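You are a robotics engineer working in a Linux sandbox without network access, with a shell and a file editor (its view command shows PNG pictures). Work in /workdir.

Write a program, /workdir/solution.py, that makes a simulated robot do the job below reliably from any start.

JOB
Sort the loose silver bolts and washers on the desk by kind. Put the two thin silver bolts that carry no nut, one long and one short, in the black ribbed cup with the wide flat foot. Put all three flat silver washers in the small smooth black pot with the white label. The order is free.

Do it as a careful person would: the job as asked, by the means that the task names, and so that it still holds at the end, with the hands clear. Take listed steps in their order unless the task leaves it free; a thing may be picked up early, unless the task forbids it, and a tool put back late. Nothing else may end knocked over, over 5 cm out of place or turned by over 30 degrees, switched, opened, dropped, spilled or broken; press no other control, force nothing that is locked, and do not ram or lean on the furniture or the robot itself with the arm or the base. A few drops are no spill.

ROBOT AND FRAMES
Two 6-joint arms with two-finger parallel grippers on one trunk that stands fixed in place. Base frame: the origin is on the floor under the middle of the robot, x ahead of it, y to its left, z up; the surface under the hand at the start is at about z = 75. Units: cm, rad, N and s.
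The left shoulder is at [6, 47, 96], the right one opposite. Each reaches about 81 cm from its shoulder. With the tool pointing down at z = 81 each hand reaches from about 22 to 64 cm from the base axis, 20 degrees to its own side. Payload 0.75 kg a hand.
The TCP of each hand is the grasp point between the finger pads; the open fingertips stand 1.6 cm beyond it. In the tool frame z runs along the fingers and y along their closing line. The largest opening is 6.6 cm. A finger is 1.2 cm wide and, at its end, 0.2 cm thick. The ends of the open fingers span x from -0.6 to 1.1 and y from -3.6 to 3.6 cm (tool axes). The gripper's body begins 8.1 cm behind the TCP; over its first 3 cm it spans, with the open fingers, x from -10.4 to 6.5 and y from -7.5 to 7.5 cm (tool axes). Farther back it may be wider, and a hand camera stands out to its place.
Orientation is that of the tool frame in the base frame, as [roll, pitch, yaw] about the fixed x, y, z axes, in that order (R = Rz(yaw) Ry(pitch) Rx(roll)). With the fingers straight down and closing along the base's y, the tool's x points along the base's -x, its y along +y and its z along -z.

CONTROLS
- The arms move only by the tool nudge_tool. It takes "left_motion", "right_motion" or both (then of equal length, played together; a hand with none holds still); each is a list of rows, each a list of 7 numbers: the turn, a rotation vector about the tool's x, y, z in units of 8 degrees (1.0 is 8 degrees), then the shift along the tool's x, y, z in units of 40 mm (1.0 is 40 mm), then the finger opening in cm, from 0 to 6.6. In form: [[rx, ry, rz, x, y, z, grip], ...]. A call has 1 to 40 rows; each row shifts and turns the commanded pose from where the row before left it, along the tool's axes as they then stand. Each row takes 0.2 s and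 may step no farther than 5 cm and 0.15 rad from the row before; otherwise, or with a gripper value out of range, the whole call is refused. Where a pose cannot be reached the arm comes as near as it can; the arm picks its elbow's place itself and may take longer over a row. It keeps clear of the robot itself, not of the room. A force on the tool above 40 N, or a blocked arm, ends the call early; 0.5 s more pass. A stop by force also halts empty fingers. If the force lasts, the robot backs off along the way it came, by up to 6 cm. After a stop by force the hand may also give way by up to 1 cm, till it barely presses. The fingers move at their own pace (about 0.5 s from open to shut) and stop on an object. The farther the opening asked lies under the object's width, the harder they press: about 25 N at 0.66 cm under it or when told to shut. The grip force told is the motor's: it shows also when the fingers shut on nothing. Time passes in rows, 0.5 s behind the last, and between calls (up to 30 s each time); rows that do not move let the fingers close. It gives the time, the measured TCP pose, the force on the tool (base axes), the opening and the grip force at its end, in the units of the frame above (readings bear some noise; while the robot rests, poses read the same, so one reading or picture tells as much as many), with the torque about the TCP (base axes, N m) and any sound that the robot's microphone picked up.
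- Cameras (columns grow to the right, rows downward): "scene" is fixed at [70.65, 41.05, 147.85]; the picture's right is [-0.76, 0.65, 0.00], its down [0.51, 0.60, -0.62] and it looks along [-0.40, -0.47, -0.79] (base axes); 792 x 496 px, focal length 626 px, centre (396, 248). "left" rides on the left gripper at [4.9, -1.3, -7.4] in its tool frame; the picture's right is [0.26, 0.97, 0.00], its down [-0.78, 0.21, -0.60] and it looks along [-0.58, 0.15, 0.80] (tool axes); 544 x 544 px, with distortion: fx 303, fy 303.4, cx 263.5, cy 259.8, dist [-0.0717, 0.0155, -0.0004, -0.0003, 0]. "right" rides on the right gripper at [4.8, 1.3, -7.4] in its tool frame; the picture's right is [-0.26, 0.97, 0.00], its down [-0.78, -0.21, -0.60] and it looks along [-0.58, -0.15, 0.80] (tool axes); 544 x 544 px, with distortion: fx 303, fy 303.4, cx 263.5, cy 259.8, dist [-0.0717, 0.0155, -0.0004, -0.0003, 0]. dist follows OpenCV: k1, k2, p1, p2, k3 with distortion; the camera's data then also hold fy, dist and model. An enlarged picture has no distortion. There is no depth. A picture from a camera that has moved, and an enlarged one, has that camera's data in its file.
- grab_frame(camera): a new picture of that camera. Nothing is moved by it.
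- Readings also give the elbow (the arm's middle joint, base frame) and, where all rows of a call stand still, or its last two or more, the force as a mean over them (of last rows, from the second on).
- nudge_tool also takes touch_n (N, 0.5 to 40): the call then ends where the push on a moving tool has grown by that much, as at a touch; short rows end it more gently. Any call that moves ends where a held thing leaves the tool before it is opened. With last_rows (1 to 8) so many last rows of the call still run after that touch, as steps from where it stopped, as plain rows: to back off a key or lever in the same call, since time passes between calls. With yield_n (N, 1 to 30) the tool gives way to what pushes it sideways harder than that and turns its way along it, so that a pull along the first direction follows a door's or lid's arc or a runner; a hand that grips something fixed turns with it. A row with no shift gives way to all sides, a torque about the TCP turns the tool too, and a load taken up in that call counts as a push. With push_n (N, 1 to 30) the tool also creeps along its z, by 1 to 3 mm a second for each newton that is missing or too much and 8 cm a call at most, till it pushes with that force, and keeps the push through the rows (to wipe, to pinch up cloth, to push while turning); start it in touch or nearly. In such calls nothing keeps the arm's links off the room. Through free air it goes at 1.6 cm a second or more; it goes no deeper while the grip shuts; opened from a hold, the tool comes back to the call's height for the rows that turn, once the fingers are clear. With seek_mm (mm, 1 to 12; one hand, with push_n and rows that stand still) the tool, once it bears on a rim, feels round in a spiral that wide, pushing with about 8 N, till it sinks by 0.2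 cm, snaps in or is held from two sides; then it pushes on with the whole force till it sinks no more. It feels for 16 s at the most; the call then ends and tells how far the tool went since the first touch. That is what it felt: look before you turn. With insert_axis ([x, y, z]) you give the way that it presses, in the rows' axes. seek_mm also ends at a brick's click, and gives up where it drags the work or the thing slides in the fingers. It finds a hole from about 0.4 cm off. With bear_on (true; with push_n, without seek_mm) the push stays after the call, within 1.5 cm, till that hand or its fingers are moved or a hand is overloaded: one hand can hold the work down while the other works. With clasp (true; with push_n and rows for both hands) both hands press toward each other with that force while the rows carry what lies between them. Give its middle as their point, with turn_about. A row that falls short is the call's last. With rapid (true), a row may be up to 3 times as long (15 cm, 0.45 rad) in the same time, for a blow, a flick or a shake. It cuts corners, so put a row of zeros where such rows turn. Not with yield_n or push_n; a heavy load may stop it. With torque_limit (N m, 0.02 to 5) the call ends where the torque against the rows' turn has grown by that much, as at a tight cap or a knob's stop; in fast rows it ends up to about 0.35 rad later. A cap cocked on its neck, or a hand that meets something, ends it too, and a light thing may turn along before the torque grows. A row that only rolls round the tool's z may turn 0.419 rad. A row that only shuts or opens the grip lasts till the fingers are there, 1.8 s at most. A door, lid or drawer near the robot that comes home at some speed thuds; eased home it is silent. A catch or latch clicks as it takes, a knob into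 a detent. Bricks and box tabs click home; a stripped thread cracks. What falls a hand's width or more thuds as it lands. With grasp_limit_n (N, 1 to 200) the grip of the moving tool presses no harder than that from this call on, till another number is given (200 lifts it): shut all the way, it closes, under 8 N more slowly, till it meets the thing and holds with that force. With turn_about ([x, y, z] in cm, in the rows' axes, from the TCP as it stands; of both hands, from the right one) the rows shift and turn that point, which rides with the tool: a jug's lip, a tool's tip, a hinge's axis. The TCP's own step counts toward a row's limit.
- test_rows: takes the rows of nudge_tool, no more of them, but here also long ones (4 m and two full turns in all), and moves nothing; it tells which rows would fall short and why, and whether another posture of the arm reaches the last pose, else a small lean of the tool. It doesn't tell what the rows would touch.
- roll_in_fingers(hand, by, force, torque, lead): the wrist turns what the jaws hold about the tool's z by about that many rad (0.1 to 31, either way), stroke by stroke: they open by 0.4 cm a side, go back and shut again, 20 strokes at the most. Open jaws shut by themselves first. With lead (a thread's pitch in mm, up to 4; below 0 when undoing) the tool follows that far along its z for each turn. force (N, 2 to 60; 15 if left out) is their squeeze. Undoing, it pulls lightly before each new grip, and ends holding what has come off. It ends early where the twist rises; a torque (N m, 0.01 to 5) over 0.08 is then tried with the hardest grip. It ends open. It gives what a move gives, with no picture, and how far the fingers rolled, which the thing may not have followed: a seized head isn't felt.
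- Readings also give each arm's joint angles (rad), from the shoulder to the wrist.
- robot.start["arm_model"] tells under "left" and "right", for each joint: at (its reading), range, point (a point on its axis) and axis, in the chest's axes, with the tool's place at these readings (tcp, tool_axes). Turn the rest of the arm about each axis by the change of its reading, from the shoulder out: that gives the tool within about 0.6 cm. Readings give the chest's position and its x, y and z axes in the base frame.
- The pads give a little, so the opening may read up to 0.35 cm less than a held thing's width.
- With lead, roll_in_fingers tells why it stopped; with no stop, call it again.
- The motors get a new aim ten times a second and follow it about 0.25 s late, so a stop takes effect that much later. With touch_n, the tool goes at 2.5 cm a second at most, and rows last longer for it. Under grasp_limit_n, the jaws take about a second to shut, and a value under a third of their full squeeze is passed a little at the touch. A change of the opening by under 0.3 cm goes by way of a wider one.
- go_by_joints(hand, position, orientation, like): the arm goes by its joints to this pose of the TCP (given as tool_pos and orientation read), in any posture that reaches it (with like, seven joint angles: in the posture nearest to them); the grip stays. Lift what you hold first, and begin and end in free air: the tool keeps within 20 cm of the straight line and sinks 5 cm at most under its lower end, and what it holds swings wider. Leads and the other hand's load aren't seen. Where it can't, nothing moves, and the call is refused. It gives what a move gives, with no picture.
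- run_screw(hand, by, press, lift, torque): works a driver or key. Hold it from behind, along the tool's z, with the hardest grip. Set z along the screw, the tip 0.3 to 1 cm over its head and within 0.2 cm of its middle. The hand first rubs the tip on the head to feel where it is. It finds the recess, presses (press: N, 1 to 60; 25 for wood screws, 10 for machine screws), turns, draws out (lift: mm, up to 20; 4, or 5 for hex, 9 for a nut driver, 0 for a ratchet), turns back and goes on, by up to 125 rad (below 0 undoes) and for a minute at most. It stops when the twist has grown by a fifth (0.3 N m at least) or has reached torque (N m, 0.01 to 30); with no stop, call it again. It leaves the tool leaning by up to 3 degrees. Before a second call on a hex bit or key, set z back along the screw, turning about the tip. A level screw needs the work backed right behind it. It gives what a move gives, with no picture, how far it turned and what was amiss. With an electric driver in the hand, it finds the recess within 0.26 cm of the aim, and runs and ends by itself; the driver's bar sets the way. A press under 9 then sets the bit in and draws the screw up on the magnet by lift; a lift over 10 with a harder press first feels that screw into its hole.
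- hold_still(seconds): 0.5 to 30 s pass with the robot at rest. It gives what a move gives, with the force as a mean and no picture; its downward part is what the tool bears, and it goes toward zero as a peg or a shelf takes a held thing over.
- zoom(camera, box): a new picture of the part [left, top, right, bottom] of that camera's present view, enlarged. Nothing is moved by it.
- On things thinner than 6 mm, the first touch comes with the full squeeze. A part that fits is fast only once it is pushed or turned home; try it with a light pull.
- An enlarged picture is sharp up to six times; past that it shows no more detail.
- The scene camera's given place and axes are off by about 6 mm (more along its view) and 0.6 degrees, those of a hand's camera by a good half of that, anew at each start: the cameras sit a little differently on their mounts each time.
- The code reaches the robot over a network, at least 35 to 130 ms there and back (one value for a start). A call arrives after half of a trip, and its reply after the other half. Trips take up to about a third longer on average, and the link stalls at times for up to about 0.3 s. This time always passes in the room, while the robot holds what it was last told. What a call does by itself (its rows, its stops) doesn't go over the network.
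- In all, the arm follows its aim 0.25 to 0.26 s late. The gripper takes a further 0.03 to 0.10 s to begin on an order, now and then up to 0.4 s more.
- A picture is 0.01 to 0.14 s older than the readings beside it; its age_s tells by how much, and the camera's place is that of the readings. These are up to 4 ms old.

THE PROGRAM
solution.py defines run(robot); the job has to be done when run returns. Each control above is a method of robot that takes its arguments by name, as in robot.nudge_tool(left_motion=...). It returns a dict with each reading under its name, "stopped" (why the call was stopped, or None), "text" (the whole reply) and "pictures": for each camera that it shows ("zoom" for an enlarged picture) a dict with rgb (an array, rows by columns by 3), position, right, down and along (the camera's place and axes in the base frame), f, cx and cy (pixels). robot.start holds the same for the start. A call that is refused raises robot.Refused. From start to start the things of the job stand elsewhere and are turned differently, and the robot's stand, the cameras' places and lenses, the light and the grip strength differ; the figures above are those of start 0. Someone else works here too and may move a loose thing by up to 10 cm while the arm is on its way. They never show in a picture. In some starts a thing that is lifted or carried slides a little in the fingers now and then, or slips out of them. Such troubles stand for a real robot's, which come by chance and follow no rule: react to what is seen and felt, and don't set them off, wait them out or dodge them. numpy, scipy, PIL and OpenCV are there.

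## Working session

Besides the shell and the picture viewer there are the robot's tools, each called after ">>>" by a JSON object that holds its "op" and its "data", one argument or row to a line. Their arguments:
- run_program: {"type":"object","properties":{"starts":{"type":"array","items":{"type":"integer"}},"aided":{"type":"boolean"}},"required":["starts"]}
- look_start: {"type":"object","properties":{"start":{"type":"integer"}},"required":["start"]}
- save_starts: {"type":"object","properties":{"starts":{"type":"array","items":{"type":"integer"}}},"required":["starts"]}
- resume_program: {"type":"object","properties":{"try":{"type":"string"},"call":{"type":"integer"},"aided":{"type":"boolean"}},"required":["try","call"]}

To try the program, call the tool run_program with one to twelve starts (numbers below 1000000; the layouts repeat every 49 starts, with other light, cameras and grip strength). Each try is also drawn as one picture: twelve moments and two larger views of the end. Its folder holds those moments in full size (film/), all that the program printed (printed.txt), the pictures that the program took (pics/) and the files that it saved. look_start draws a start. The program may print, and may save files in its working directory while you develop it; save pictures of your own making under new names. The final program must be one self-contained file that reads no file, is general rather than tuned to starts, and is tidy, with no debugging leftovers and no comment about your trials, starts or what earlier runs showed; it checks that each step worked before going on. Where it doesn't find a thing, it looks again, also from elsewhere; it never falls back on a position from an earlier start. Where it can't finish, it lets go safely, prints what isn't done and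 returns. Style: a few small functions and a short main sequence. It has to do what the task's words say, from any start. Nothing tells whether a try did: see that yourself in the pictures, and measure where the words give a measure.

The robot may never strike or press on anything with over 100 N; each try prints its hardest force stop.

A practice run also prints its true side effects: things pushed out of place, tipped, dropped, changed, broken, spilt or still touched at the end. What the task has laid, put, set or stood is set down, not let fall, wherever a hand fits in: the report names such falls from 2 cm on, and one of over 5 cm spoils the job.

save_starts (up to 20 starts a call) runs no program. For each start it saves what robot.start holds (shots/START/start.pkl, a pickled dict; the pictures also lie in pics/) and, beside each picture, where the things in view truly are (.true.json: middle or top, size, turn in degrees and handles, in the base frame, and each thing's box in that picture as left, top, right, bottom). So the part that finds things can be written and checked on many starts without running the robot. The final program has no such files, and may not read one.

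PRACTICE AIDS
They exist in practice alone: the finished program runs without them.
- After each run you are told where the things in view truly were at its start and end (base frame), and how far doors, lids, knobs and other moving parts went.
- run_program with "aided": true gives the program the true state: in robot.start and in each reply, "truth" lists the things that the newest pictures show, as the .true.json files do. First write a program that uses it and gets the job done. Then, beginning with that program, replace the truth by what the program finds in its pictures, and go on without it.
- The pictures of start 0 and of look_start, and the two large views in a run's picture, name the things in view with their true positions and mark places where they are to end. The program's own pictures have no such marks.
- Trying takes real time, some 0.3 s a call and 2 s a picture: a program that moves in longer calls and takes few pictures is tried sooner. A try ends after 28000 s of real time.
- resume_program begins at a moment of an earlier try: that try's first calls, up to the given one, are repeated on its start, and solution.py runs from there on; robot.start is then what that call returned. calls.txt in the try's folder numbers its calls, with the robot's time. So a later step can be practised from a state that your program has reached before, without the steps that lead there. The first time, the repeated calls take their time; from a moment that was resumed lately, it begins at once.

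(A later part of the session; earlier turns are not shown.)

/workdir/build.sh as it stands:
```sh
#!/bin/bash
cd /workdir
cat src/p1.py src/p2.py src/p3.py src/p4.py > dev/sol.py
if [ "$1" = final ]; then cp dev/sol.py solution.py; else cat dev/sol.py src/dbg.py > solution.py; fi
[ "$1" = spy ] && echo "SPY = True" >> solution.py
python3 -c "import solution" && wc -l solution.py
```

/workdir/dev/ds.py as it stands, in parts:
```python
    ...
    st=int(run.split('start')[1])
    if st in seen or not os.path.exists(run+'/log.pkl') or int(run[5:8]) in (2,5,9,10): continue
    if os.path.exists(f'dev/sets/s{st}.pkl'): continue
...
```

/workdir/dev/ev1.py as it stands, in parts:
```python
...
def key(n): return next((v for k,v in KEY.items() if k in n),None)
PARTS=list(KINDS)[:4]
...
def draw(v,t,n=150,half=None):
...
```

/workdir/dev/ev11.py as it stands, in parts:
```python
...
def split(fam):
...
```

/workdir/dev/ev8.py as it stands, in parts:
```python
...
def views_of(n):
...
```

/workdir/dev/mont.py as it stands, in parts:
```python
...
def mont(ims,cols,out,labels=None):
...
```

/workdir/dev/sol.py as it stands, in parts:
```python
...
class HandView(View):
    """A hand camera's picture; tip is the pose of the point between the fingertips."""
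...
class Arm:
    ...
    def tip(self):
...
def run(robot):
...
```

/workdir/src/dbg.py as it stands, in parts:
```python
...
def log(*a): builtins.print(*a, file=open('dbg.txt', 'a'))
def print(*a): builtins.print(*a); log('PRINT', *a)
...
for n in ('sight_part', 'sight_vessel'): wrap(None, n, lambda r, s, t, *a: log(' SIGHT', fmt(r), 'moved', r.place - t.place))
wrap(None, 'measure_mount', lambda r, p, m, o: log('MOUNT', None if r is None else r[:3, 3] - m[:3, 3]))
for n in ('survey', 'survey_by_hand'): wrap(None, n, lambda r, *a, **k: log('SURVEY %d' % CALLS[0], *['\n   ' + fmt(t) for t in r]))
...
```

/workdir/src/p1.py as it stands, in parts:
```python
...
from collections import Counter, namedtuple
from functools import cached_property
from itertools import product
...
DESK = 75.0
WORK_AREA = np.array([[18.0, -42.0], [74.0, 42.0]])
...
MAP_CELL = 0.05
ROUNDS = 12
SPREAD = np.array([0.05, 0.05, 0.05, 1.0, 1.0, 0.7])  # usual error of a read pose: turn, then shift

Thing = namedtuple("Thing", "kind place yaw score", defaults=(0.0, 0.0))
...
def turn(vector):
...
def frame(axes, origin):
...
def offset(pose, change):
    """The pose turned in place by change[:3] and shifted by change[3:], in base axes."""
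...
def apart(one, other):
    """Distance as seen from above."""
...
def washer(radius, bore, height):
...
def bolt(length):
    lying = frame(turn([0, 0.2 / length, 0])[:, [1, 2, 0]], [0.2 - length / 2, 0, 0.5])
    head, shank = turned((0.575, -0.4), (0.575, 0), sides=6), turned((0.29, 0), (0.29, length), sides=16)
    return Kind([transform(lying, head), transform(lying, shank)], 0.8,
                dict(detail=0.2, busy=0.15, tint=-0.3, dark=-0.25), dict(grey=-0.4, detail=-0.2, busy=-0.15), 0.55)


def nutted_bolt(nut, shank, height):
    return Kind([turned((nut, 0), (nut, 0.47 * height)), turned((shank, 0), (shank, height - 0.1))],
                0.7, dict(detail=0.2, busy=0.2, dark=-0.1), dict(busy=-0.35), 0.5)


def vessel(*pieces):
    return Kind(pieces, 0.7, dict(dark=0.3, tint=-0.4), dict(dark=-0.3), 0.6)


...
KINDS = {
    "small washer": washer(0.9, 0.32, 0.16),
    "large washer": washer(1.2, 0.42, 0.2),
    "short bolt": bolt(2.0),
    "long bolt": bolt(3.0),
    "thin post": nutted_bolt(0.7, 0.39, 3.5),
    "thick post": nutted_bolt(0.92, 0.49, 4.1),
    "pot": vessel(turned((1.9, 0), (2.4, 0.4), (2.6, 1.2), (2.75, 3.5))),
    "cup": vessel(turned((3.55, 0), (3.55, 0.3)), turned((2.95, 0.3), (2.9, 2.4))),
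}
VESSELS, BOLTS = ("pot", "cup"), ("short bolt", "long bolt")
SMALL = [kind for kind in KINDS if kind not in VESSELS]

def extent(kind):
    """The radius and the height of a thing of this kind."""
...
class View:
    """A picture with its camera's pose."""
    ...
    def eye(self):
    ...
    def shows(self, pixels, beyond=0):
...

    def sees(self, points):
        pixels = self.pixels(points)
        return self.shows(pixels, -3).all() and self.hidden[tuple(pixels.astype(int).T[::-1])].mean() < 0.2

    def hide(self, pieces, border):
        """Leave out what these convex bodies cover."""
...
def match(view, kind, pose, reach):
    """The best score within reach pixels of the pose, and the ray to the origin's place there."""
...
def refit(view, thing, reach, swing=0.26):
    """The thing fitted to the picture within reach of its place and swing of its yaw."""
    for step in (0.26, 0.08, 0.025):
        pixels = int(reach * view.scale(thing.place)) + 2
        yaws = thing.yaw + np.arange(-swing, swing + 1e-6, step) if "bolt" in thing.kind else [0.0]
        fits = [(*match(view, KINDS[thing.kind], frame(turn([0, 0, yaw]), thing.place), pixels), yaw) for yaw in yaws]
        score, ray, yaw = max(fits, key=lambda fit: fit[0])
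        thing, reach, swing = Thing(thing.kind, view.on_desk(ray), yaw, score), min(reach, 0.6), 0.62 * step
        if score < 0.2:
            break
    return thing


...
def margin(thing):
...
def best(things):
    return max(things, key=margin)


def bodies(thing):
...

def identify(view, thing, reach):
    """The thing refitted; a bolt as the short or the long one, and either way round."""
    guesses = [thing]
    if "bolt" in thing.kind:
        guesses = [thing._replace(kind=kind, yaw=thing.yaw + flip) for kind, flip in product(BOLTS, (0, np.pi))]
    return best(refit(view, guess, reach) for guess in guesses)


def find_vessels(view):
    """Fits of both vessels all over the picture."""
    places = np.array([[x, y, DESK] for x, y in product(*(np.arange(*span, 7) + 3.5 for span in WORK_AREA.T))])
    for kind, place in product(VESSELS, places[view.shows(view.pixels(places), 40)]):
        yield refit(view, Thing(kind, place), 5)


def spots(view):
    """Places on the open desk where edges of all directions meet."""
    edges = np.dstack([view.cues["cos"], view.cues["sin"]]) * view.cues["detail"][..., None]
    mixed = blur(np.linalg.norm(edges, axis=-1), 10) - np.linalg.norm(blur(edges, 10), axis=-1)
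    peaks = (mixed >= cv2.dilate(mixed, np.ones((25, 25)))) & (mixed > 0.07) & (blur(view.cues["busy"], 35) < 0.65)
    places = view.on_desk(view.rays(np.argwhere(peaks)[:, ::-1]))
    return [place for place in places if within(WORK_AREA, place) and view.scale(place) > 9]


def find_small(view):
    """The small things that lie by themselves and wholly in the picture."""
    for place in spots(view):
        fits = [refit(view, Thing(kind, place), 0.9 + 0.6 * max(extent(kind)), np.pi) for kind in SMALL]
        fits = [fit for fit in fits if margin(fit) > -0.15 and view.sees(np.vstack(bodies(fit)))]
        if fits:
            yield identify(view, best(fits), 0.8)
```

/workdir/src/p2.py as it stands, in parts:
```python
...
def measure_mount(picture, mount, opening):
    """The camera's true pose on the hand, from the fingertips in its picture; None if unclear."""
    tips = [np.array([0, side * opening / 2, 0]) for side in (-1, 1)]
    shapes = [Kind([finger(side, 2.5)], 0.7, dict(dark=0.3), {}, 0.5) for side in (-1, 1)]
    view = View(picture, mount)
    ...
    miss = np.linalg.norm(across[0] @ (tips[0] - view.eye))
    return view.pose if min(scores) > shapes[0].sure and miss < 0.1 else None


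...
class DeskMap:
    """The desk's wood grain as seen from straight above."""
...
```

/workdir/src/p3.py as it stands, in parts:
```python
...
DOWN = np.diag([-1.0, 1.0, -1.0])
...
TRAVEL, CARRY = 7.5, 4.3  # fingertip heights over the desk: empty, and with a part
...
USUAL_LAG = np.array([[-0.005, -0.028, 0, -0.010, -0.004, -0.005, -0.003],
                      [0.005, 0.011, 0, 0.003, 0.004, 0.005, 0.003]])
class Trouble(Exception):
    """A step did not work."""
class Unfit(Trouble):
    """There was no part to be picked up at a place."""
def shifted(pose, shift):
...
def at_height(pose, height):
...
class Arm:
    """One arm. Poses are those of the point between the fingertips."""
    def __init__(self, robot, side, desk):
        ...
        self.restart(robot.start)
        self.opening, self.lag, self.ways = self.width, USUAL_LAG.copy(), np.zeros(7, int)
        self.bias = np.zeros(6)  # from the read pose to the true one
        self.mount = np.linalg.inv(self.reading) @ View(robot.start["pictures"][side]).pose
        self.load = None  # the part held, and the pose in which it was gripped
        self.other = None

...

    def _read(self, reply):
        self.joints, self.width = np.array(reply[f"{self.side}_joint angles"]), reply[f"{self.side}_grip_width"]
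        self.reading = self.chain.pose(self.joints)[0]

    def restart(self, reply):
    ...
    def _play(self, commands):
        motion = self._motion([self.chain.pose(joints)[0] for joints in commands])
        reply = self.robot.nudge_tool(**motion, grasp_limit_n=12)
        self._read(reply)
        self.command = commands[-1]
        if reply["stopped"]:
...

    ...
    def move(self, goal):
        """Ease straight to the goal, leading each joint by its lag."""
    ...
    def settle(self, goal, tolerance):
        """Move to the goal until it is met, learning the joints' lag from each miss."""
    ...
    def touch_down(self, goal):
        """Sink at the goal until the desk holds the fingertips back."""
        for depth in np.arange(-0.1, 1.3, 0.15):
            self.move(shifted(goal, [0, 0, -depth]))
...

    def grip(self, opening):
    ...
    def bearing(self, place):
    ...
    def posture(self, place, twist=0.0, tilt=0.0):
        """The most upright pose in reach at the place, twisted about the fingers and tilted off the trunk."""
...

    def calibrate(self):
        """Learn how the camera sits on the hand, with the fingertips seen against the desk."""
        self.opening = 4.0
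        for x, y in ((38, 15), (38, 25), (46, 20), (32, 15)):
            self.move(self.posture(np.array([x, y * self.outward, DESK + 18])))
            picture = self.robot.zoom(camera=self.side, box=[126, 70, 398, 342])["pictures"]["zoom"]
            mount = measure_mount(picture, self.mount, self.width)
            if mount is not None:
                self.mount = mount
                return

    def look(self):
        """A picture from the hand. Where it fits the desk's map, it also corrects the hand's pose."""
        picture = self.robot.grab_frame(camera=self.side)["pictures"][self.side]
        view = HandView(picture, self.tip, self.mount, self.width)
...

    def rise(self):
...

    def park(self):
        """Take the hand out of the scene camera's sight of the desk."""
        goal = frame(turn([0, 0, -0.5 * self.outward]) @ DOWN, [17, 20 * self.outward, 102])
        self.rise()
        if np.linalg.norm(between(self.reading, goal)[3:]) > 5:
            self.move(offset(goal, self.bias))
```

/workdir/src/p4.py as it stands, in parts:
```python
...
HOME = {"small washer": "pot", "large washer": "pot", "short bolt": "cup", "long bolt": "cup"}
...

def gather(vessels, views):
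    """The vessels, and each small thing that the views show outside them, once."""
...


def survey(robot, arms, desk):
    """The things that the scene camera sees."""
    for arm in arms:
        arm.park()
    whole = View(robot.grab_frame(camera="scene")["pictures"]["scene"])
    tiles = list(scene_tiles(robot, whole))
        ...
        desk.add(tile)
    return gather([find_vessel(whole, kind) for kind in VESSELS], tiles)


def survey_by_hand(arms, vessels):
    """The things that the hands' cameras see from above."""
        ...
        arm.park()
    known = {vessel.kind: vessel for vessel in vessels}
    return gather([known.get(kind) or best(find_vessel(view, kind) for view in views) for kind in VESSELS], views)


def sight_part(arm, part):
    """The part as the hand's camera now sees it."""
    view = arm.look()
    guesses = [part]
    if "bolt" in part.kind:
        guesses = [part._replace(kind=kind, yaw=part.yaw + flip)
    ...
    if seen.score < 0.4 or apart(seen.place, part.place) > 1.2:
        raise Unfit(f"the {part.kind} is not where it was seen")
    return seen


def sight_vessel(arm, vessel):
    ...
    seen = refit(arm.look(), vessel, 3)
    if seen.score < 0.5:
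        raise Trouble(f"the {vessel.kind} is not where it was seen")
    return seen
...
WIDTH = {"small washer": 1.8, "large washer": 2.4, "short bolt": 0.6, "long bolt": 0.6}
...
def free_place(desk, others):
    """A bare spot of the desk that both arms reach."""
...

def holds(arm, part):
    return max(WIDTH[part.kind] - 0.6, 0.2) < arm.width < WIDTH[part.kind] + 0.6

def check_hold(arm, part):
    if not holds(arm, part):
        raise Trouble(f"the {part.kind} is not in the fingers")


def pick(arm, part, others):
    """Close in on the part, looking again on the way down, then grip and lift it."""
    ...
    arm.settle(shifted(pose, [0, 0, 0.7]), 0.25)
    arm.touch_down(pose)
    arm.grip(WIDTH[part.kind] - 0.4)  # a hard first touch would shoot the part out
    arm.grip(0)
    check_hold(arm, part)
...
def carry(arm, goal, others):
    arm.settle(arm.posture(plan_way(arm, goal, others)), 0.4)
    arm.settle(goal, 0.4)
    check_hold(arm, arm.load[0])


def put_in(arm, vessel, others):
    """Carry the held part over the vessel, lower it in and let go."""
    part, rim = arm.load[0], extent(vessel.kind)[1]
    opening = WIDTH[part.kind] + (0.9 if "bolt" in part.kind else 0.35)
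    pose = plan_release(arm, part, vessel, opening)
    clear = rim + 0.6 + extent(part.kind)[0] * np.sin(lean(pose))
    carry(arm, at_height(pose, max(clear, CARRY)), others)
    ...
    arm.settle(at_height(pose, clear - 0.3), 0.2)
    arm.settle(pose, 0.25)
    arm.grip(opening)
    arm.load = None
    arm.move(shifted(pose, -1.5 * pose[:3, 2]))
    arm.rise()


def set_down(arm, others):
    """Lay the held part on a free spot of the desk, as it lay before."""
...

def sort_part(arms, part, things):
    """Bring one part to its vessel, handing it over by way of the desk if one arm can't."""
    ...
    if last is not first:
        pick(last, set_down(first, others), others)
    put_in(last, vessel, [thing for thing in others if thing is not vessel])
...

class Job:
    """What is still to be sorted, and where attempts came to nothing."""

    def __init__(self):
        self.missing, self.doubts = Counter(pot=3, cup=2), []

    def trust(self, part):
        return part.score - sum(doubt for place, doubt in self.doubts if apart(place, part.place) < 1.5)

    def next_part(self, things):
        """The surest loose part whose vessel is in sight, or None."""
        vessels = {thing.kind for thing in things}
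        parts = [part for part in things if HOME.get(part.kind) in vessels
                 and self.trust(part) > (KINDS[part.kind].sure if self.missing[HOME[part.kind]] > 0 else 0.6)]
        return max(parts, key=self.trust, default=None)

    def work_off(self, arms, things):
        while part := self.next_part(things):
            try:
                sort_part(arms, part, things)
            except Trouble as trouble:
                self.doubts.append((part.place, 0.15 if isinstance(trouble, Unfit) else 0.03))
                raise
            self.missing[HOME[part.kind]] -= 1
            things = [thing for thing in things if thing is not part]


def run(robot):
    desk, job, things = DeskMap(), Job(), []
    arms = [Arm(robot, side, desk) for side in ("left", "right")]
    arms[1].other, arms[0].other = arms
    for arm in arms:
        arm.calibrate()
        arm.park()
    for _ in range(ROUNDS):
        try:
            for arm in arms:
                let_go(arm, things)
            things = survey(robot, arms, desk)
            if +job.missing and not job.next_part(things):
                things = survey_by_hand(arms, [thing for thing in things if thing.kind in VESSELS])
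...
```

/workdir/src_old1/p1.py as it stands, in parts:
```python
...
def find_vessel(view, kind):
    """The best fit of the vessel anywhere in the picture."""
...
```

```bash
cd /workdir && ls runs | tr '\n' ' '; cat > dev/td.py <<'E'
import re,glob,sys,numpy as np
for f in sorted(glob.glob(f'runs/{sys.argv[1]}*/dbg.txt')):
    seq=[];n=0
    for l in open(f):
        m=re.match(r'  (\d+) (\w) goal \[(.*?)\] lean (\d+) err \[(.*?)\].*F \[(.*?)\]',l)
        if m:
            g=np.array(m[3].split(),float); e=np.array(m[5].split(),float); F=np.array(m[6].split(','),float)
            seq.append((g[2]-75,g[2]+e[2]-75,np.linalg.norm(F),int(m[4]),int(m[1])))
        elif 'SIGHT' in l: seq=[]; kind=l.split()[1:3]
        elif 'GRIP' in l and seq and seq[-1][0]<0.2:
            n+=1
            if n<=int(sys.argv[2]): print(f[9:-8],seq[-1][4],kind[1][0],'L%d'%seq[-1][3],'goal %.2f'%seq[-1][0],' '.join('%.2f'%s[1] for s in seq[-6:]),'F',' '.join('%d'%s[2] for s in seq[-6:]))
            seq=[]
E
python3 dev/td.py 011 4; grep -h -B3 -A2 STOP runs/011*start5/dbg.txt | cut -c1-200 | head -20
```

```text
002_start0 003_start1 003_start2 003_start9 004_start0 004_start12 004_start13 004_start14 004_start17 004_start3 004_start7 004_start8 005_start14 006_start0 007_start0 007_start2 008_start0 008_start11 008_start4 008_start5 009_start4 010_start4 011_start0 011_start1 011_start3 011_start5 011_start6 011_start7 011_start8 011_start9 012_start107 012_start51 012_start52 012_start55 012_start57 012_start59 012_start61 012_start62 012_start64 012_start65 012_start67 012_start68 start0 25 w L16 goal -0.06 0.87 0.43 0.48 0.44 F 5 9 27 14
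start0 66 w L4 goal -0.17 0.55 0.64 0.31 0.26 0.29 F 26 22 18 23 10
start0 101 w L0 goal -0.35 0.90 0.75 0.17 0.21 0.21 0.21 F 6 6 22 24 22 17
start0 139 b L0 goal -0.35 1.09 0.60 0.16 0.23 0.14 0.24 F 15 4 10 19 12 14
start1 24 w L0 goal -0.20 0.90 0.65 0.33 0.33 0.32 F 12 5 13 14 19
start1 60 w L0 goal -0.20 0.94 0.66 0.33 0.32 0.28 F 9 9 14 19 17
start1 99 w L0 goal -0.35 0.77 0.18 0.18 0.18 0.18 F 10 11 12 12 14
start1 135 b L0 goal -0.35 0.68 0.21 0.17 0.17 0.17 F 4 11 18 16 21
start3 24 b L0 goal -0.20 0.67 0.33 0.37 0.37 F 10 21 19 18
start3 63 w L0 goal -0.35 0.65 0.19 0.11 0.22 0.22 F 8 27 22 16 15
start3 100 b L0 goal -0.20 0.67 0.33 0.33 0.41 F 5 14 17 23
start5 55 w L0 goal -0.50 0.65 0.09 0.05 0.05 -0.04 -0.04 F 5 6 8 11 14 17
start5 95 w L0 goal -0.65 0.11 0.00 0.00 -0.09 -0.09 -0.04 F 6 10 11 14 17 19
start5 132 w L0 goal -0.50 0.71 0.20 -0.02 -0.02 -0.02 -0.02 F 14 7 8 7 8 12
start5 169 b L0 goal -0.50 0.73 0.11 0.00 0.00 -0.04 -0.04 F 7 10 15 20 19 22
start6 26 w L0 goal -0.65 0.06 -0.13 -0.14 -0.14 -0.14 -0.09 F 6 7 10 13 15 19
start6 67 b L0 goal -0.65 -0.07 -0.16 -0.16 -0.16 -0.16 -0.16 F 7 9 11 14 18 20
start6 104 w L0 goal -0.65 0.04 -0.09 -0.09 -0.04 -0.09 -0.09 F 19 19 13 14 14 15
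start6 146 b L16 goal -0.34 0.46 0.33 0.20 0.18 0.25 0.20 F 7 14 12 25 11 11
start7 78 w L0 goal -0.65 0.22 0.04 -0.09 -0.09 -0.09 -0.11 F 6 5 7 17 17 18
start7 122 w L0 goal -0.65 0.08 -0.11 -0.12 -0.12 -0.12 -0.12 F 6 5 10 12 16 18
start7 159 w L0 goal -0.50 0.73 -0.01 0.01 0.01 0.01 0.01 F 7 19 26 16 12 13
start8 28 b L0 goal -0.65 0.00 0.00 -0.08 -0.08 -0.08 -0.08 F 5 8 12 15 16 19
start8 65 w L0 goal -0.50 0.78 0.17 0.03 0.01 0.01 -0.04 F 6 16 16 11 13 16
start8 99 w L10 goal -0.56 0.08 0.02 0.02 0.09 -0.03 -0.02 F 5 27 10 28 28 15
start8 140 w L0 goal -0.65 0.19 0.21 -0.05 -0.10 -0.10 -0.15 F 13 8 10 10 16 20
start9 27 b L0 goal -0.50 0.69 0.07 0.07 0.07 0.07 0.07 F 5 5 8 13 13 15
start9 62 b L0 goal -0.50 0.72 0.22 0.03 0.03 0.03 0.03 F 5 4 7 10 14 17
start9 101 w L0 goal -0.80 -0.25 -0.17 -0.18 -0.31 -0.31 -0.31 F 7 12 13 11 15 20
start9 144 w L0 goal -0.95 -0.11 -0.25 -0.29 -0.38 -0.38 -0.38 F 10 8 9 7 13 12
  29 l goal [45.96 23.14 74.65] lean 0 err [-0.02 -0.04  0.25] [-0.1 -0.  -0.2] lag ^3 ^14 ^2 v-11 v-9 ^7 F [-1.6, 1.0, 9.7] w 1.82
  30 l goal [45.96 23.14 74.5 ] lean 0 err [-0.02 -0.04  0.4 ] [-0.1 -0.  -0.2] lag ^3 ^17 ^2 v-11 v-12 ^7 F [-4.0, 1.0, 11.2] w 1.86
  31 l goal [45.96 23.14 74.35] lean 0 err [-0.03 -0.14  0.55] [-0.1 -0.1 -0.3] lag ^1 ^21 ^2 v-11 v-13 ^7 F [-5.8, 3.6, 16.2] w 1.89
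STOP 34 stopped in row 1 (left hand): the force on the tool passed its limit at 40 N (the readings are from after the stop); the commanded pose is now the measured one
PRINT Looking again: the left arm stopped in row 1 (left hand): the force on the tool passed its limit at 40 N (the readings are from after the stop); the commanded pose is now the measured one
  35 l goal [45.95 23.05 82.5 ] lean 0 err [ 0.02  0.1  -0.17] [ 0.6 -0.3  0.1] lag ^0 v-30 v-3 ^6 ^0 v-9 F [0.5, -0.4, -10.0] w 0.48
--
  141 r goal [36.28 -2.95 79.3 ] lean 0 err [-0.04 -0.03 -0.23] [-0.  -0.   0.2] lag ^1 v-40 v-11 v-5 ^6 ^6 F [-1.3, -1.4, -9.9] w 2.27
PICKED large washer [36.4 -2.9 75. ] 0 0.79
  144 r goal [43.28 -7.18 79.19] lean 0 err [-0.05  0.04  0.02] [ 0.1  0.1 -0.4] lag v-1 ^3 v-10 v-8 ^4 v-2 F [-18.6, -18.7, 1.5] w 2.27
STOP 145 stopped in row 8 (right hand): the held thing left the tool; the commanded pose is now the measured one
PRINT Looking again: the right arm stopped in row 8 (right hand): the held thing left the tool; the commanded pose is now the measured one
 GRIP 146 1.98 w 1.92 f 0.1 tip [47.21 -9.71 78.71]
```

```bash
cd /workdir && python3 - <<'E'
s=open('src/p1.py').read()
s=s.replace('''    "pot": vessel(''','''    "spanner ring": washer(1.0, 0.72, 0.6),
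    "pot": vessel(''')
s=s.replace("dict(dark=-0.3), 0.6)","dict(dark=-0.3), 0.56)").replace("detail=-0.2, busy=-0.15), 0.55)","detail=-0.2, busy=-0.15), 0.45)").replace("dict(busy=-0.35), 0.5)","dict(busy=-0.35), 0.58)")
s=s.replace('''VESSELS, BOLTS = ("pot", "cup"), ("short bolt", "long bolt")
''','''VESSELS, WASHERS, BOLTS = ("pot", "cup"), ("small washer", "large washer"), ("short bolt", "long bolt")
''')
s=s.replace("    return max(things, key=margin)","    return max(things, key=lambda thing: thing.score)")
a=s.index('def identify('); b=s.index('def find_vessels(')
s=s[:a]+'''def identify(view, thing, reach):
    """The best fit near the thing, among the kinds that look like it and either way round."""
    kinds = next(family for family in (VESSELS, WASHERS, BOLTS) if thing.kind in family)
    flips = (0, np.pi) if kinds is BOLTS else (0,)
    return best(refit(view, Thing(kind, thing.place, thing.yaw + flip), reach) for kind, flip in product(kinds, flips))


'''+s[b:]
a=s.index('def find_vessels('); b=s.index('def spots(')
s=s[:a]+'''def find_vessels(views):
    """The pot and the cup that together fit best; fewer where they don't show."""
    places = np.array([[x, y, DESK] for x, y in product(*(np.arange(*span, 7) + 3.5 for span in WORK_AREA.T))])
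    fits = [refit(view, Thing(kind, place), 5) for view in views
            for kind, place in product(VESSELS, places[view.shows(view.pixels(places), 40)])]
    fits = [fit for fit in fits if margin(fit) > 0]
    pairs = [[one, other] for one, other in product(fits, fits)
             if one.kind < other.kind and apart(one.place, other.place) > 4]
    return max(pairs or [[fit] for fit in fits], key=lambda found: sum(fit.score for fit in found), default=[])


'''+s[b:]
a=s.index('def find_small(')
s=s[:a]+'''def find_small(views, vessels):
    """Each small thing outside the vessels, once; what a better fit covers can't be a second thing."""
    def claim(thing):
        for view in views:
            view.hide(bodies(thing), 4)

    for vessel in vessels:
        claim(vessel)
    fits = [(refit(view, Thing(kind, place), 0.9 + 0.6 * max(extent(kind)), np.pi), view)
            for view in views for place, kind in product(spots(view), SMALL)]
    found = []
    for fit, view in sorted(fits, key=lambda pair: -pair[0].score):
        if margin(fit) > 0 and view.sees(bodies(fit)) and all(apart(fit.place, other.place) > 1.3 for other in found):
            found.append(fit)
            claim(fit)
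    return found
'''
s=s.replace('''    def sees(self, points):
        pixels = self.pixels(points)''','''    def sees(self, pieces):
        pixels = self.pixels(np.vstack(pieces))''')
s=s.replace('''if "bolt" in thing.kind else [0.0]''','''if thing.kind in BOLTS else [0.0]''')
open('src/p1.py','w').write(s)
E
cat > dev/ev14.py <<'E'
from ev8 import *
import os
def work(n):
    D,V=views_of(n); t0=time.time(); ves=find_vessels([View(D['whole'])]); F=find_small(V,ves); t0=time.time()-t0
    T={key(t['name']):t for t in D['truth']}
    off=np.mean([x.place[:2]-T[x.kind]['centre'][:2] for x in ves if x.kind in T] or [[0,0]],0); out=[];hit=[]
    for t in F:
        m=min(D['truth'],key=lambda q:np.linalg.norm(q['centre'][:2]+off-t.place[:2]))
        lab=key(m['name']) if np.linalg.norm(m['centre'][:2]+off-t.place[:2])<2 else None
        if lab in PARTS and t.kind in PARTS: hit.append(m)
        if t.kind in PARTS or lab in PARTS:
            v=max(views_of(n)[1],key=lambda v:match(v,KINDS[t.kind],frame(turn([0,0,t.yaw]),t.place),1)[0] if v.shows(v.pixels(t.place)) else -1)
            out.append((n,t,lab,draw(v,t,130)))
    for m in D['truth']:
        if n[0]=='s' and key(m['name']) in PARTS and not any(m is h for h in hit): print('MISS',n,key(m['name']),m['centre'],len(V),flush=True)
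    print(n,'%.0fs'%t0,sum('post' in t.kind for t in F),end='; ',flush=True)
    return out
if __name__=='__main__':
    from multiprocessing import Pool
    cv2.setNumThreads(1)
    R=sum(Pool(2).map(work,sys.argv[1:] or sorted(f[:-4] for f in os.listdir('dev/sets')),1),[])
    good=sorted([r for r in R if r[1].kind==r[2]],key=lambda r:r[1].score); bad=sorted([r for r in R if r[1].kind!=r[2]],key=lambda r:-r[1].score)
    print('\n',len(good),len(bad),[(r[0],r[1].kind,r[2]) for r in bad if r[2] in PARTS])
    show=good[:10]+bad[:20]; mont([r[3] for r in show],10,'dev/a.png',['%s %.2f'%(r[0],r[1].score) for r in show])
E
./build.sh && OMP_NUM_THREADS=1 timeout 570 python3 dev/ev14.py
```

```text
1044 solution.py
h3 18s 2; h5 23s 2; h8 15s 3; h6 19s 2; s0 27s 2; s1 27s 2; s11 29s 2; s107 31s 2; s13 20s 0; MISS s12 small washer [31.5, -10.3, 75.1] 9
s12 23s 1; MISS s14 short bolt [40.3, 4.5, 75.4] 9
MISS s14 small washer [40.4, -5.8, 75.1] 9
s14 28s 2; MISS s17 long bolt [37.7, 9.8, 75.4] 9
MISS s17 large washer [32.2, -3.5, 75.1] 9
s17 29s 2; s2 27s 2; s3 27s 2; s4 24s 1; s5 27s 0; s51 21s 2; s52 20s 2; MISS s55 long bolt [40.2, 17.8, 75.4] 8
s55 25s 2; MISS s57 large washer [36.0, 3.7, 75.1] 7
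s57 23s 2; s59 24s 2; s6 26s 3; s61 21s 2; s64 24s 0; s65 18s 1; s67 19s 1; s68 24s 2; s7 23s 0; s9 19s 0; s8 29s 2; 
 126 6 [('s55', 'thin post', 'long bolt'), ('s68', 'long bolt', 'short bolt'), ('s0', 'short bolt', 'long bolt')]
```

View /workdir/dev/a.png

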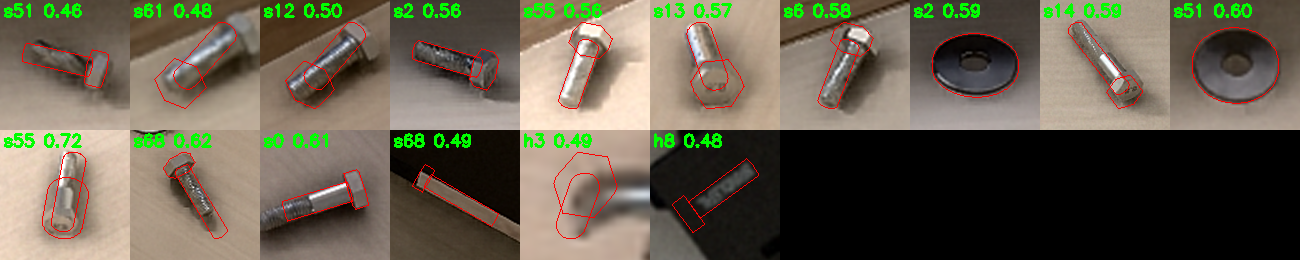

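```bash
cd /workdir && python3 - <<'E'
s=open('src/p1.py').read()
s=s.replace("def nutted_bolt(nut, shank, height):","def nutted_bolt(nut, shank, height, **colour):").replace("0.7, dict(detail=0.2, busy=0.2, dark=-0.1), dict(busy=-0.35), 0.58)","0.7, dict(detail=0.2, busy=0.15, dark=-0.1, **colour), dict(busy=-0.35), 0.55)")
s=s.replace("nutted_bolt(0.7, 0.39, 3.5)","nutted_bolt(0.7, 0.39, 3.5, tint=0.1, grey=-0.4)")
open('src/p1.py','w').write(s)
E
cat > dev/ev15.py <<'E'
from ev8 import *
import re
def work(run):
    L={e['n']:e for e in pickle.load(open(run+'/log.pkl','rb')) if e.get('tag')=='look' and 'n' in e}; out=[]; cnt=Counter()
    for l in open(run+'/dbg.txt'):
        if l.startswith(' LOOK'): n=int(l.split()[1]) if l.split()[1].isdigit() else None
        m=re.match(r' SIGHT (.*?) \[(.*?)\] (-?\d+) (\S+)',l)
        if m and n in L:
            e=L[n]; t=Thing(m[1],np.array(m[2].split(),float),np.radians(int(m[3])),float(m[4]))
            k=(t.kind,*np.round(t.place[:2]/3)); cnt[k]+=1
            if cnt[k]>3: continue
            v=HandView(e['pic'],e['tip'],e['mount'],e['width'])
            s=identify(v,t,3 if t.kind in VESSELS else 0.8)
            fam=next(f for f in (VESSELS,WASHERS,BOLTS) if t.kind in f)
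            o=refit(v,s._replace(kind=fam[1-fam.index(s.kind)]),1).score
            out.append((run[5:8]+'_'+run.split('start')[1],n,t,s,o,v.tip[2,3]-75,draw(v,s,130)))
    return out
if __name__=='__main__':
    from multiprocessing import Pool
    cv2.setNumThreads(1)
    R=sum(Pool(2).map(work,sum([glob.glob(f'runs/{a}*') for a in sys.argv[1:]],[]),1),[]); show=[]
    for fam in (VESSELS,WASHERS,BOLTS):
        A=sorted([r for r in R if r[2].kind in fam],key=lambda r:r[3].score)
        for nm,B in (('high',[r for r in A if r[5]>3.5]),('low',[r for r in A if r[5]<=3.5])):
            if B: print(fam[0],nm,len(B),np.array([r[3].score for r in B[:8]]),'med %.2f'%B[len(B)//2][3].score,'gap',np.sort([r[3].score-r[4] for r in B])[:5],'changed',[(r[0],r[1]) for r in B if r[2].kind!=r[3].kind or apart(r[2].place,r[3].place)>0.2])
        show+=A[:10]
    mont([r[6] for r in show],10,'dev/a.png',['%s %.2f'%(r[0][1:],r[3].score) for r in show])
E
./build.sh && OMP_NUM_THREADS=1 python3 dev/ev14.py s55 s13 && OMP_NUM_THREADS=1 timeout 570 python3 dev/ev15.py 008 011
```

```text
1044 solution.py
s13 18s 0; s55 25s 1; 
 10 0 []
pot high 33 [0.47 0.54 0.56 0.58 0.58 0.59 0.59 0.6 ] med 0.65 gap [-0.    0.    0.02  0.03  0.03] changed [('011_3', 77), ('011_0', 153)]
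small washer high 23 [0.43 0.51 0.51 0.51 0.51 0.55 0.6  0.64] med 0.74 gap [0.17 0.22 0.24 0.25 0.28] changed []
small washer low 23 [0.53 0.53 0.54 0.64 0.65 0.66 0.66 0.69] med 0.80 gap [0.32 0.37 0.39 0.4  0.42] changed []
short bolt high 27 [0.17 0.25 0.26 0.3  0.3  0.31 0.34 0.34] med 0.60 gap [0.   0.01 0.01 0.02 0.04] changed [('011_3', 280), ('011_3', 160), ('011_6', 135), ('011_5', 483), ('011_6', 268), ('011_0', 165), ('011_7', 215), ('011_5', 160), ('011_8', 18)]
short bolt low 20 [0.26 0.28 0.32 0.35 0.51 0.53 0.54 0.54] med 0.64 gap [0.01 0.02 0.03 0.04 0.06] changed [('011_7', 19), ('011_1', 130)]
```

View /workdir/dev/a.png

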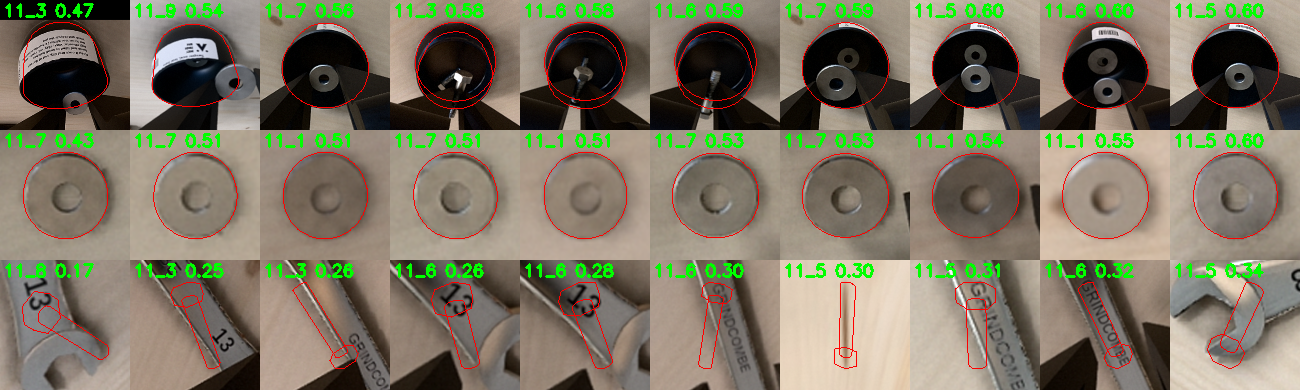

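```bash
cd /workdir && grep -h "SIGHT \(pot\|cup\)" runs/011*/dbg.txt | sed 's/.*moved//' | tr -d '\n' | sed 's/  */ /g; s/ 0\. \]/]/g' | cut -c1-700; echo; python3 - <<'E'
s=open('src/p1.py').read()
s=s.replace('''    kinds = next(family for family in (VESSELS, WASHERS, BOLTS) if thing.kind in family)
    flips = (0, np.pi) if kinds is BOLTS else (0,)
    return best(refit(view, Thing(kind, thing.place, thing.yaw + flip), reach) for kind, flip in product(kinds, flips))
''','''    guesses = product(BOLTS, (0, np.pi)) if part.kind in BOLTS else product(WASHERS, (0,))
    return best(refit(view, Thing(kind, part.place, part.yaw + flip), 0.8) for kind, flip in guesses)
''').replace("def identify(view, thing, reach):","def identify(view, part):").replace("The best fit near the thing, among","The best fit near the part, among")
open('src/p1.py','w').write(s)

s=open('src/p3.py').read()
s=s.replace('''        self.opening, self.lag, self.ways = self.width, USUAL_LAG.copy(), np.zeros(7, int)
''','''        self.opening, self.lag, self.ways = 4.0, USUAL_LAG.copy(), np.zeros(7, int)
''')
s=s.replace('''        self.load = None  # the part held''','''        self.rest = self._resting_pose(View(robot.start["pictures"]["scene"]).eye)
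        self.load = None  # the part held''')
s=s.replace('''    def _read(self, reply):
        self.joints, self.width = np.array(reply[f"{self.side}_joint angles"]), reply[f"{self.side}_grip_width"]
        self.reading = self.chain.pose(self.joints)[0]
''','''    def _resting_pose(self, eye):
        """A pose high up in which the hand hides little of the desk from that eye."""
        sights = np.array([[x, y, DESK] for x, y in product(range(22, 63, 5), range(-30, 31, 5))]) - eye
        sights /= np.linalg.norm(sights, axis=-1, keepdims=True)

        def cost(place):
            hand = place + np.outer((5, 14, 23), (0, 0, 1)) - eye
            hidden = (np.linalg.norm(np.cross(hand[:, None], sights), axis=-1) < 8).any(0)
            return hidden.mean() + 0.002 * abs(place[1])

        place = min((np.array([x, y * self.outward, DESK + 27]) for x, y in ((17, 20), (36, 50), (30, 63))), key=cost)
        return frame(turn([0, 0, 0.42 * self.bearing(place)]) @ DOWN, place)

    def _read(self, reply):
        self.joints, self.width = np.array(reply[f"{self.side}_joint angles"]), reply[f"{self.side}_grip_width"]
        self.reading = self.chain.pose(self.joints)[0]
        return reply
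''')
s=s.replace('''        reply = self.robot.nudge_tool(**motion, grasp_limit_n=12)
        self._read(reply)
''','''        reply = self._read(self.robot.nudge_tool(**motion, grasp_limit_n=12))
''')
s=s.replace("np.arange(-0.1, 1.3, 0.15)","np.arange(-0.1, 1.9, 0.15)")
s=s.replace('''        self.opening = 4.0
        for x, y in ((38, 15)''','''        self.grip(4.0)
        for x, y in ((38, 15)''')
s=s.replace('''self.robot.zoom(camera=self.side, box=[126, 70, 398, 342])["pictures"]''','''self._read(self.robot.zoom(camera=self.side, box=[126, 70, 398, 342]))["pictures"]''')
s=s.replace('''self.robot.grab_frame(camera=self.side)["pictures"]''','''self._read(self.robot.grab_frame(camera=self.side))["pictures"]''')
a=s.index('    def park(self):')
s=s[:a]+'''    def park(self):
        self.rise()
        if apart(self.reading[:3, 3], self.rest[:3, 3]) > 4:
            self.move(offset(self.rest, self.bias))
'''
open('src/p3.py','w').write(s)

s=open('src/p4.py').read()
a=s.index('def gather('); b=s.index('def survey(')
s=s[:a]+s[b:]
s=s.replace('''    return gather([find_vessel(whole, kind) for kind in VESSELS], tiles)
''','''    vessels = find_vessels([whole])
    return vessels + find_small(tiles, vessels)
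''')
s=s.replace('''    known = {vessel.kind: vessel for vessel in vessels}
    return gather([known.get(kind) or best(find_vessel(view, kind) for view in views) for kind in VESSELS], views)
''','''    if len(vessels) < len(VESSELS):
        vessels = find_vessels(views)
    return vessels + find_small(views, vessels)
''')
a=s.index('    view = arm.look()\n    guesses'); b=s.index("        raise Unfit(f\"the {part.kind} is not where")
s=s[:a]+'''    seen = identify(arm.look(), part)
    if seen.score < 0.37 or apart(seen.place, part.place) > 1.4:
'''+s[b:]
s=s.replace("    if seen.score < 0.5:\n","    if seen.score < 0.4 or apart(seen.place, vessel.place) > 2:\n")
s=s.replace('"bolt" in part.kind','part.kind in BOLTS')
s=s.replace('''    arm.touch_down(pose)
    arm.grip(WIDTH''','''    arm.touch_down(pose)
    arm.load = part, pose
    arm.grip(WIDTH''').replace('''    check_hold(arm, part)
    arm.load = part, pose
    arm.settle(at_height(pose, CARRY), 0.4)
    check_hold(arm, part)
''','''    check_hold(arm)
    arm.settle(at_height(pose, CARRY), 0.4)
    check_hold(arm)
''')
a=s.index('def holds('); b=s.index('def pick(')
s=s[:a]+'''def check_hold(arm):
    kind = arm.load[0].kind
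    if not max(WIDTH[kind] - 0.6, 0.2) < arm.width < WIDTH[kind] + 0.6:
        raise Trouble(f"the {kind} is not in the fingers")


'''+s[b:]
s=s.replace('''    arm.settle(goal, 0.4)
    check_hold(arm, arm.load[0])
''','''    arm.settle(goal, 0.4)


def release(arm, opening):
    """Open the fingers and draw them back."""
    arm.grip(opening)
    arm.load = None
    arm.move(shifted(arm.tip, -1.5 * arm.tip[:3, 2]))
    arm.rise()
''')
s=s.replace('''    arm.settle(pose, 0.25)
    arm.grip(opening)
    arm.load = None
    arm.move(shifted(pose, -1.5 * pose[:3, 2]))
    arm.rise()
''','''    arm.settle(pose, 0.25)
    check_hold(arm)
    release(arm, opening)
''')
a=s.index('def set_down('); b=s.index('def sort_part(')
s=s[:a]+'''def set_down(arm, place, others):
    """Lay the held part on the desk at that place, the way it lay before."""
    part, grasp = arm.load
    swing = arm.bearing(place) - arm.bearing(part.place)
    pose = offset(grasp, np.r_[0, 0, swing, place - part.place])
    if arm.tip[2, 3] > pose[2, 3] + 0.8:
        arm.move(at_height(arm.tip, CARRY))
        carry(arm, at_height(pose, CARRY), others)
        arm.look()
        arm.settle(shifted(pose, [0, 0, 0.4]), 0.25)
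    release(arm, WIDTH[part.kind] + 1.2)
    return part._replace(place=place, yaw=part.yaw + swing)


def clear_hands(arms, things):
    """Put whatever may be between the fingers back where it lay, and park."""
    for arm in arms:
        if arm.load:
            set_down(arm, arm.load[0].place, things)
        arm.park()


'''+s[b:]
s=s.replace("pick(last, set_down(first, others), others)","pick(last, set_down(first, free_place(first.desk, others), others), others)")
s=s.replace('''def survey(robot, arms, desk):
    """The things that the scene camera sees."""
    for arm in arms:
        arm.park()
''','''def survey(robot, desk):
    """The things that the scene camera sees."""
''')
a=s.index('class Job:')
s=s[:a]+'''class Job:
    """The things as last seen, what is still to be sorted, and where attempts came to nothing."""

    def __init__(self, robot):
        self.robot, self.desk = robot, DeskMap()
        self.arms = [Arm(robot, side, self.desk) for side in ("left", "right")]
        self.arms[1].other, self.arms[0].other = self.arms
        self.things, self.missing, self.failures = [], Counter(pot=3, cup=2), []

    def tries(self, part):
        return sum(count for place, count in self.failures if apart(place, part.place) < 1.5)

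    def next_part(self):
        """The surest loose part whose vessel is in sight, or None."""
        kinds = {thing.kind for thing in self.things}
        parts = [part for part in self.things if HOME.get(part.kind) in kinds and self.tries(part) < TRIES
                 and (self.missing[HOME[part.kind]] > 0 or margin(part) > 0.12)]
        return max(parts, key=lambda part: margin(part) - 0.05 * self.tries(part), default=None)

    def look_around(self):
        """See where the things are now; False if no loose part is left."""
        clear_hands(self.arms, self.things)
        self.things = survey(self.robot, self.desk)
        if +self.missing and not self.next_part():
            self.things = survey_by_hand(self.arms, [thing for thing in self.things if thing.kind in VESSELS])
        return self.next_part() is not None

    def sort_parts(self):
        while part := self.next_part():
            try:
                sort_part(self.arms, part, self.things)
            except Trouble as trouble:
                self.failures.append((part.place, 2 if isinstance(trouble, Unfit) else 1))
                raise
            self.missing[HOME[part.kind]] -= 1
            self.things = [thing for thing in self.things if thing is not part]


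def run(robot):
    job = Job(robot)
    for _ in range(ROUNDS):
        try:
            for arm in job.arms:
                arm.calibrate()
            if not job.look_around():
                break
            job.sort_parts()
        except (Trouble, robot.Refused) as trouble:
            print(f"Looking again: {trouble}")
    for _ in range(TRIES):
        with suppress(Trouble, robot.Refused):
            clear_hands(job.arms, job.things)
    for vessel, count in (+job.missing).items():
        print(f"Not done: {count} of the parts for the {vessel} not seen going in")
'''
open('src/p4.py','w').write(s)
s=open('src/p1.py').read()
s=s.replace("ROUNDS = 12\n","ROUNDS, TRIES = 16, 4  # fresh looks at the desk in all, and attempts at one place\n").replace("from functools","from contextlib import suppress\nfrom functools")
open('src/p1.py','w').write(s)
s=open('src/p3.py').read()
a=s.index('    def calibrate(self):'); b=s.index('    def look(self):')
s=s[:a]+'''    def calibrate(self):
        """Learn how the camera sits on the hand, with the fingertips seen against the desk."""
        for x, y in ((38, 15), (38, 25), (46, 20), (32, 15)):
            if not self.calibrated:
                self.grip(4.0)
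                self.move(self.posture(np.array([x, y * self.outward, DESK + 18])))
                reply = self._read(self.robot.zoom(camera=self.side, box=[126, 70, 398, 342]))
                self.mount, self.calibrated = measure_mount(reply["pictures"]["zoom"], self.mount, self.width)
                self.park()

'''+s[b:]
s=s.replace('''        self.rest = self._rest''','''        self.calibrated = False
        self.rest = self._rest''')
open('src/p3.py','w').write(s)
s=open('src/p2.py').read()
s=s.replace("from the fingertips in its picture; None if unclear.","from the fingertips in its picture, and whether they showed.").replace("    return view.pose if min(scores) > shapes[0].sure and miss < 0.1 else None","    return (view.pose, True) if min(scores) > shapes[0].sure and miss < 0.1 else (mount, False)")
open('src/p2.py','w').write(s)
s=open('src/dbg.py').read()
s=s.replace("None if r is None else r[:3, 3] - m[:3, 3])","r[1], r[0][:3, 3] - m[:3, 3], o)")
open('src/dbg.py','w').write(s)
E
./build.sh; cat > dev/t.py <<'E'
from ev8 import *
import os
class Rb: pass
P=[]
for d in sorted(os.listdir('shots'),key=int):
    r=Rb(); r.start=pickle.load(open(f'shots/{d}/start.pkl','rb'))
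    A=[Arm(r,s,None) for s in ('left','right')]; P.append(np.r_[A[0].tip[:3,3],A[1].tip[:3,3]])
    if any(a.rest[0,3]!=17 for a in A): print(d,View(r.start['pictures']['scene']).eye,[a.rest[:2,3] for a in A])
print(np.min(P,0),np.max(P,0))
E
python3 dev/t.py
```

```text
 [-0.01 -0.44] [-0.08 -0.58] [-0.03 -0.59] [ 0.04 -0.01] [0.05 0.03] [-0.11 0.09] [-0.18 -0.21] [-0.34 -0.36] [ 0.03 -0.06] [ 0.03 -0.06] [0.06 0.02] [ 0.35 -0.09] [0.02 0.04] [-0.11 -0.09] [-0.13 -0.05] [ 0. -0. 0.] [-0.13 -0.05] [ 0.06 -0.02] [ 0.08 -0.07] [ 0.06 -0.02] [-0.01 0.04] [ 0. -0. 0.] [-0.08 0.07] [-0.07 0.07] [ 0. -0. 0.] [-0.13 -0.07] [-0.14 0.02] [ 0. -0. 0.] [ 0.04 -0.02] [ 0.03 -0.06] [0.01 0.12] [-0.1 0.01] [ 1.44 -0.22]

1042 solution.py
158 [ -4.7  -38.08 148.46] [array([17., 20.]), array([ 36., -50.])]
165 [-17.67 -42.81 141.02] [array([17., 20.]), array([ 36., -50.])]
[ 25.63   7.94  95.31  25.77 -25.6   95.38] [ 42.91  29.74 108.14  39.55  -6.08 108.41]
```

```bash
cd /workdir && python3 - <<'E'
s=open('src/p3.py').read()
s=s.replace("                self.grip(4.0)\n","                self.opening = 4.0\n")
open('src/p3.py','w').write(s)
s=open('src/p4.py').read()
s=s.replace('''            for arm in job.arms:
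                arm.calibrate()
''','').replace('''        clear_hands(self.arms, self.things)
''','''        clear_hands(self.arms, self.things)
        for arm in self.arms:
            arm.calibrate()
''')
open('src/p4.py','w').write(s)
E
./build.sh
```

```text
1042 solution.py
```

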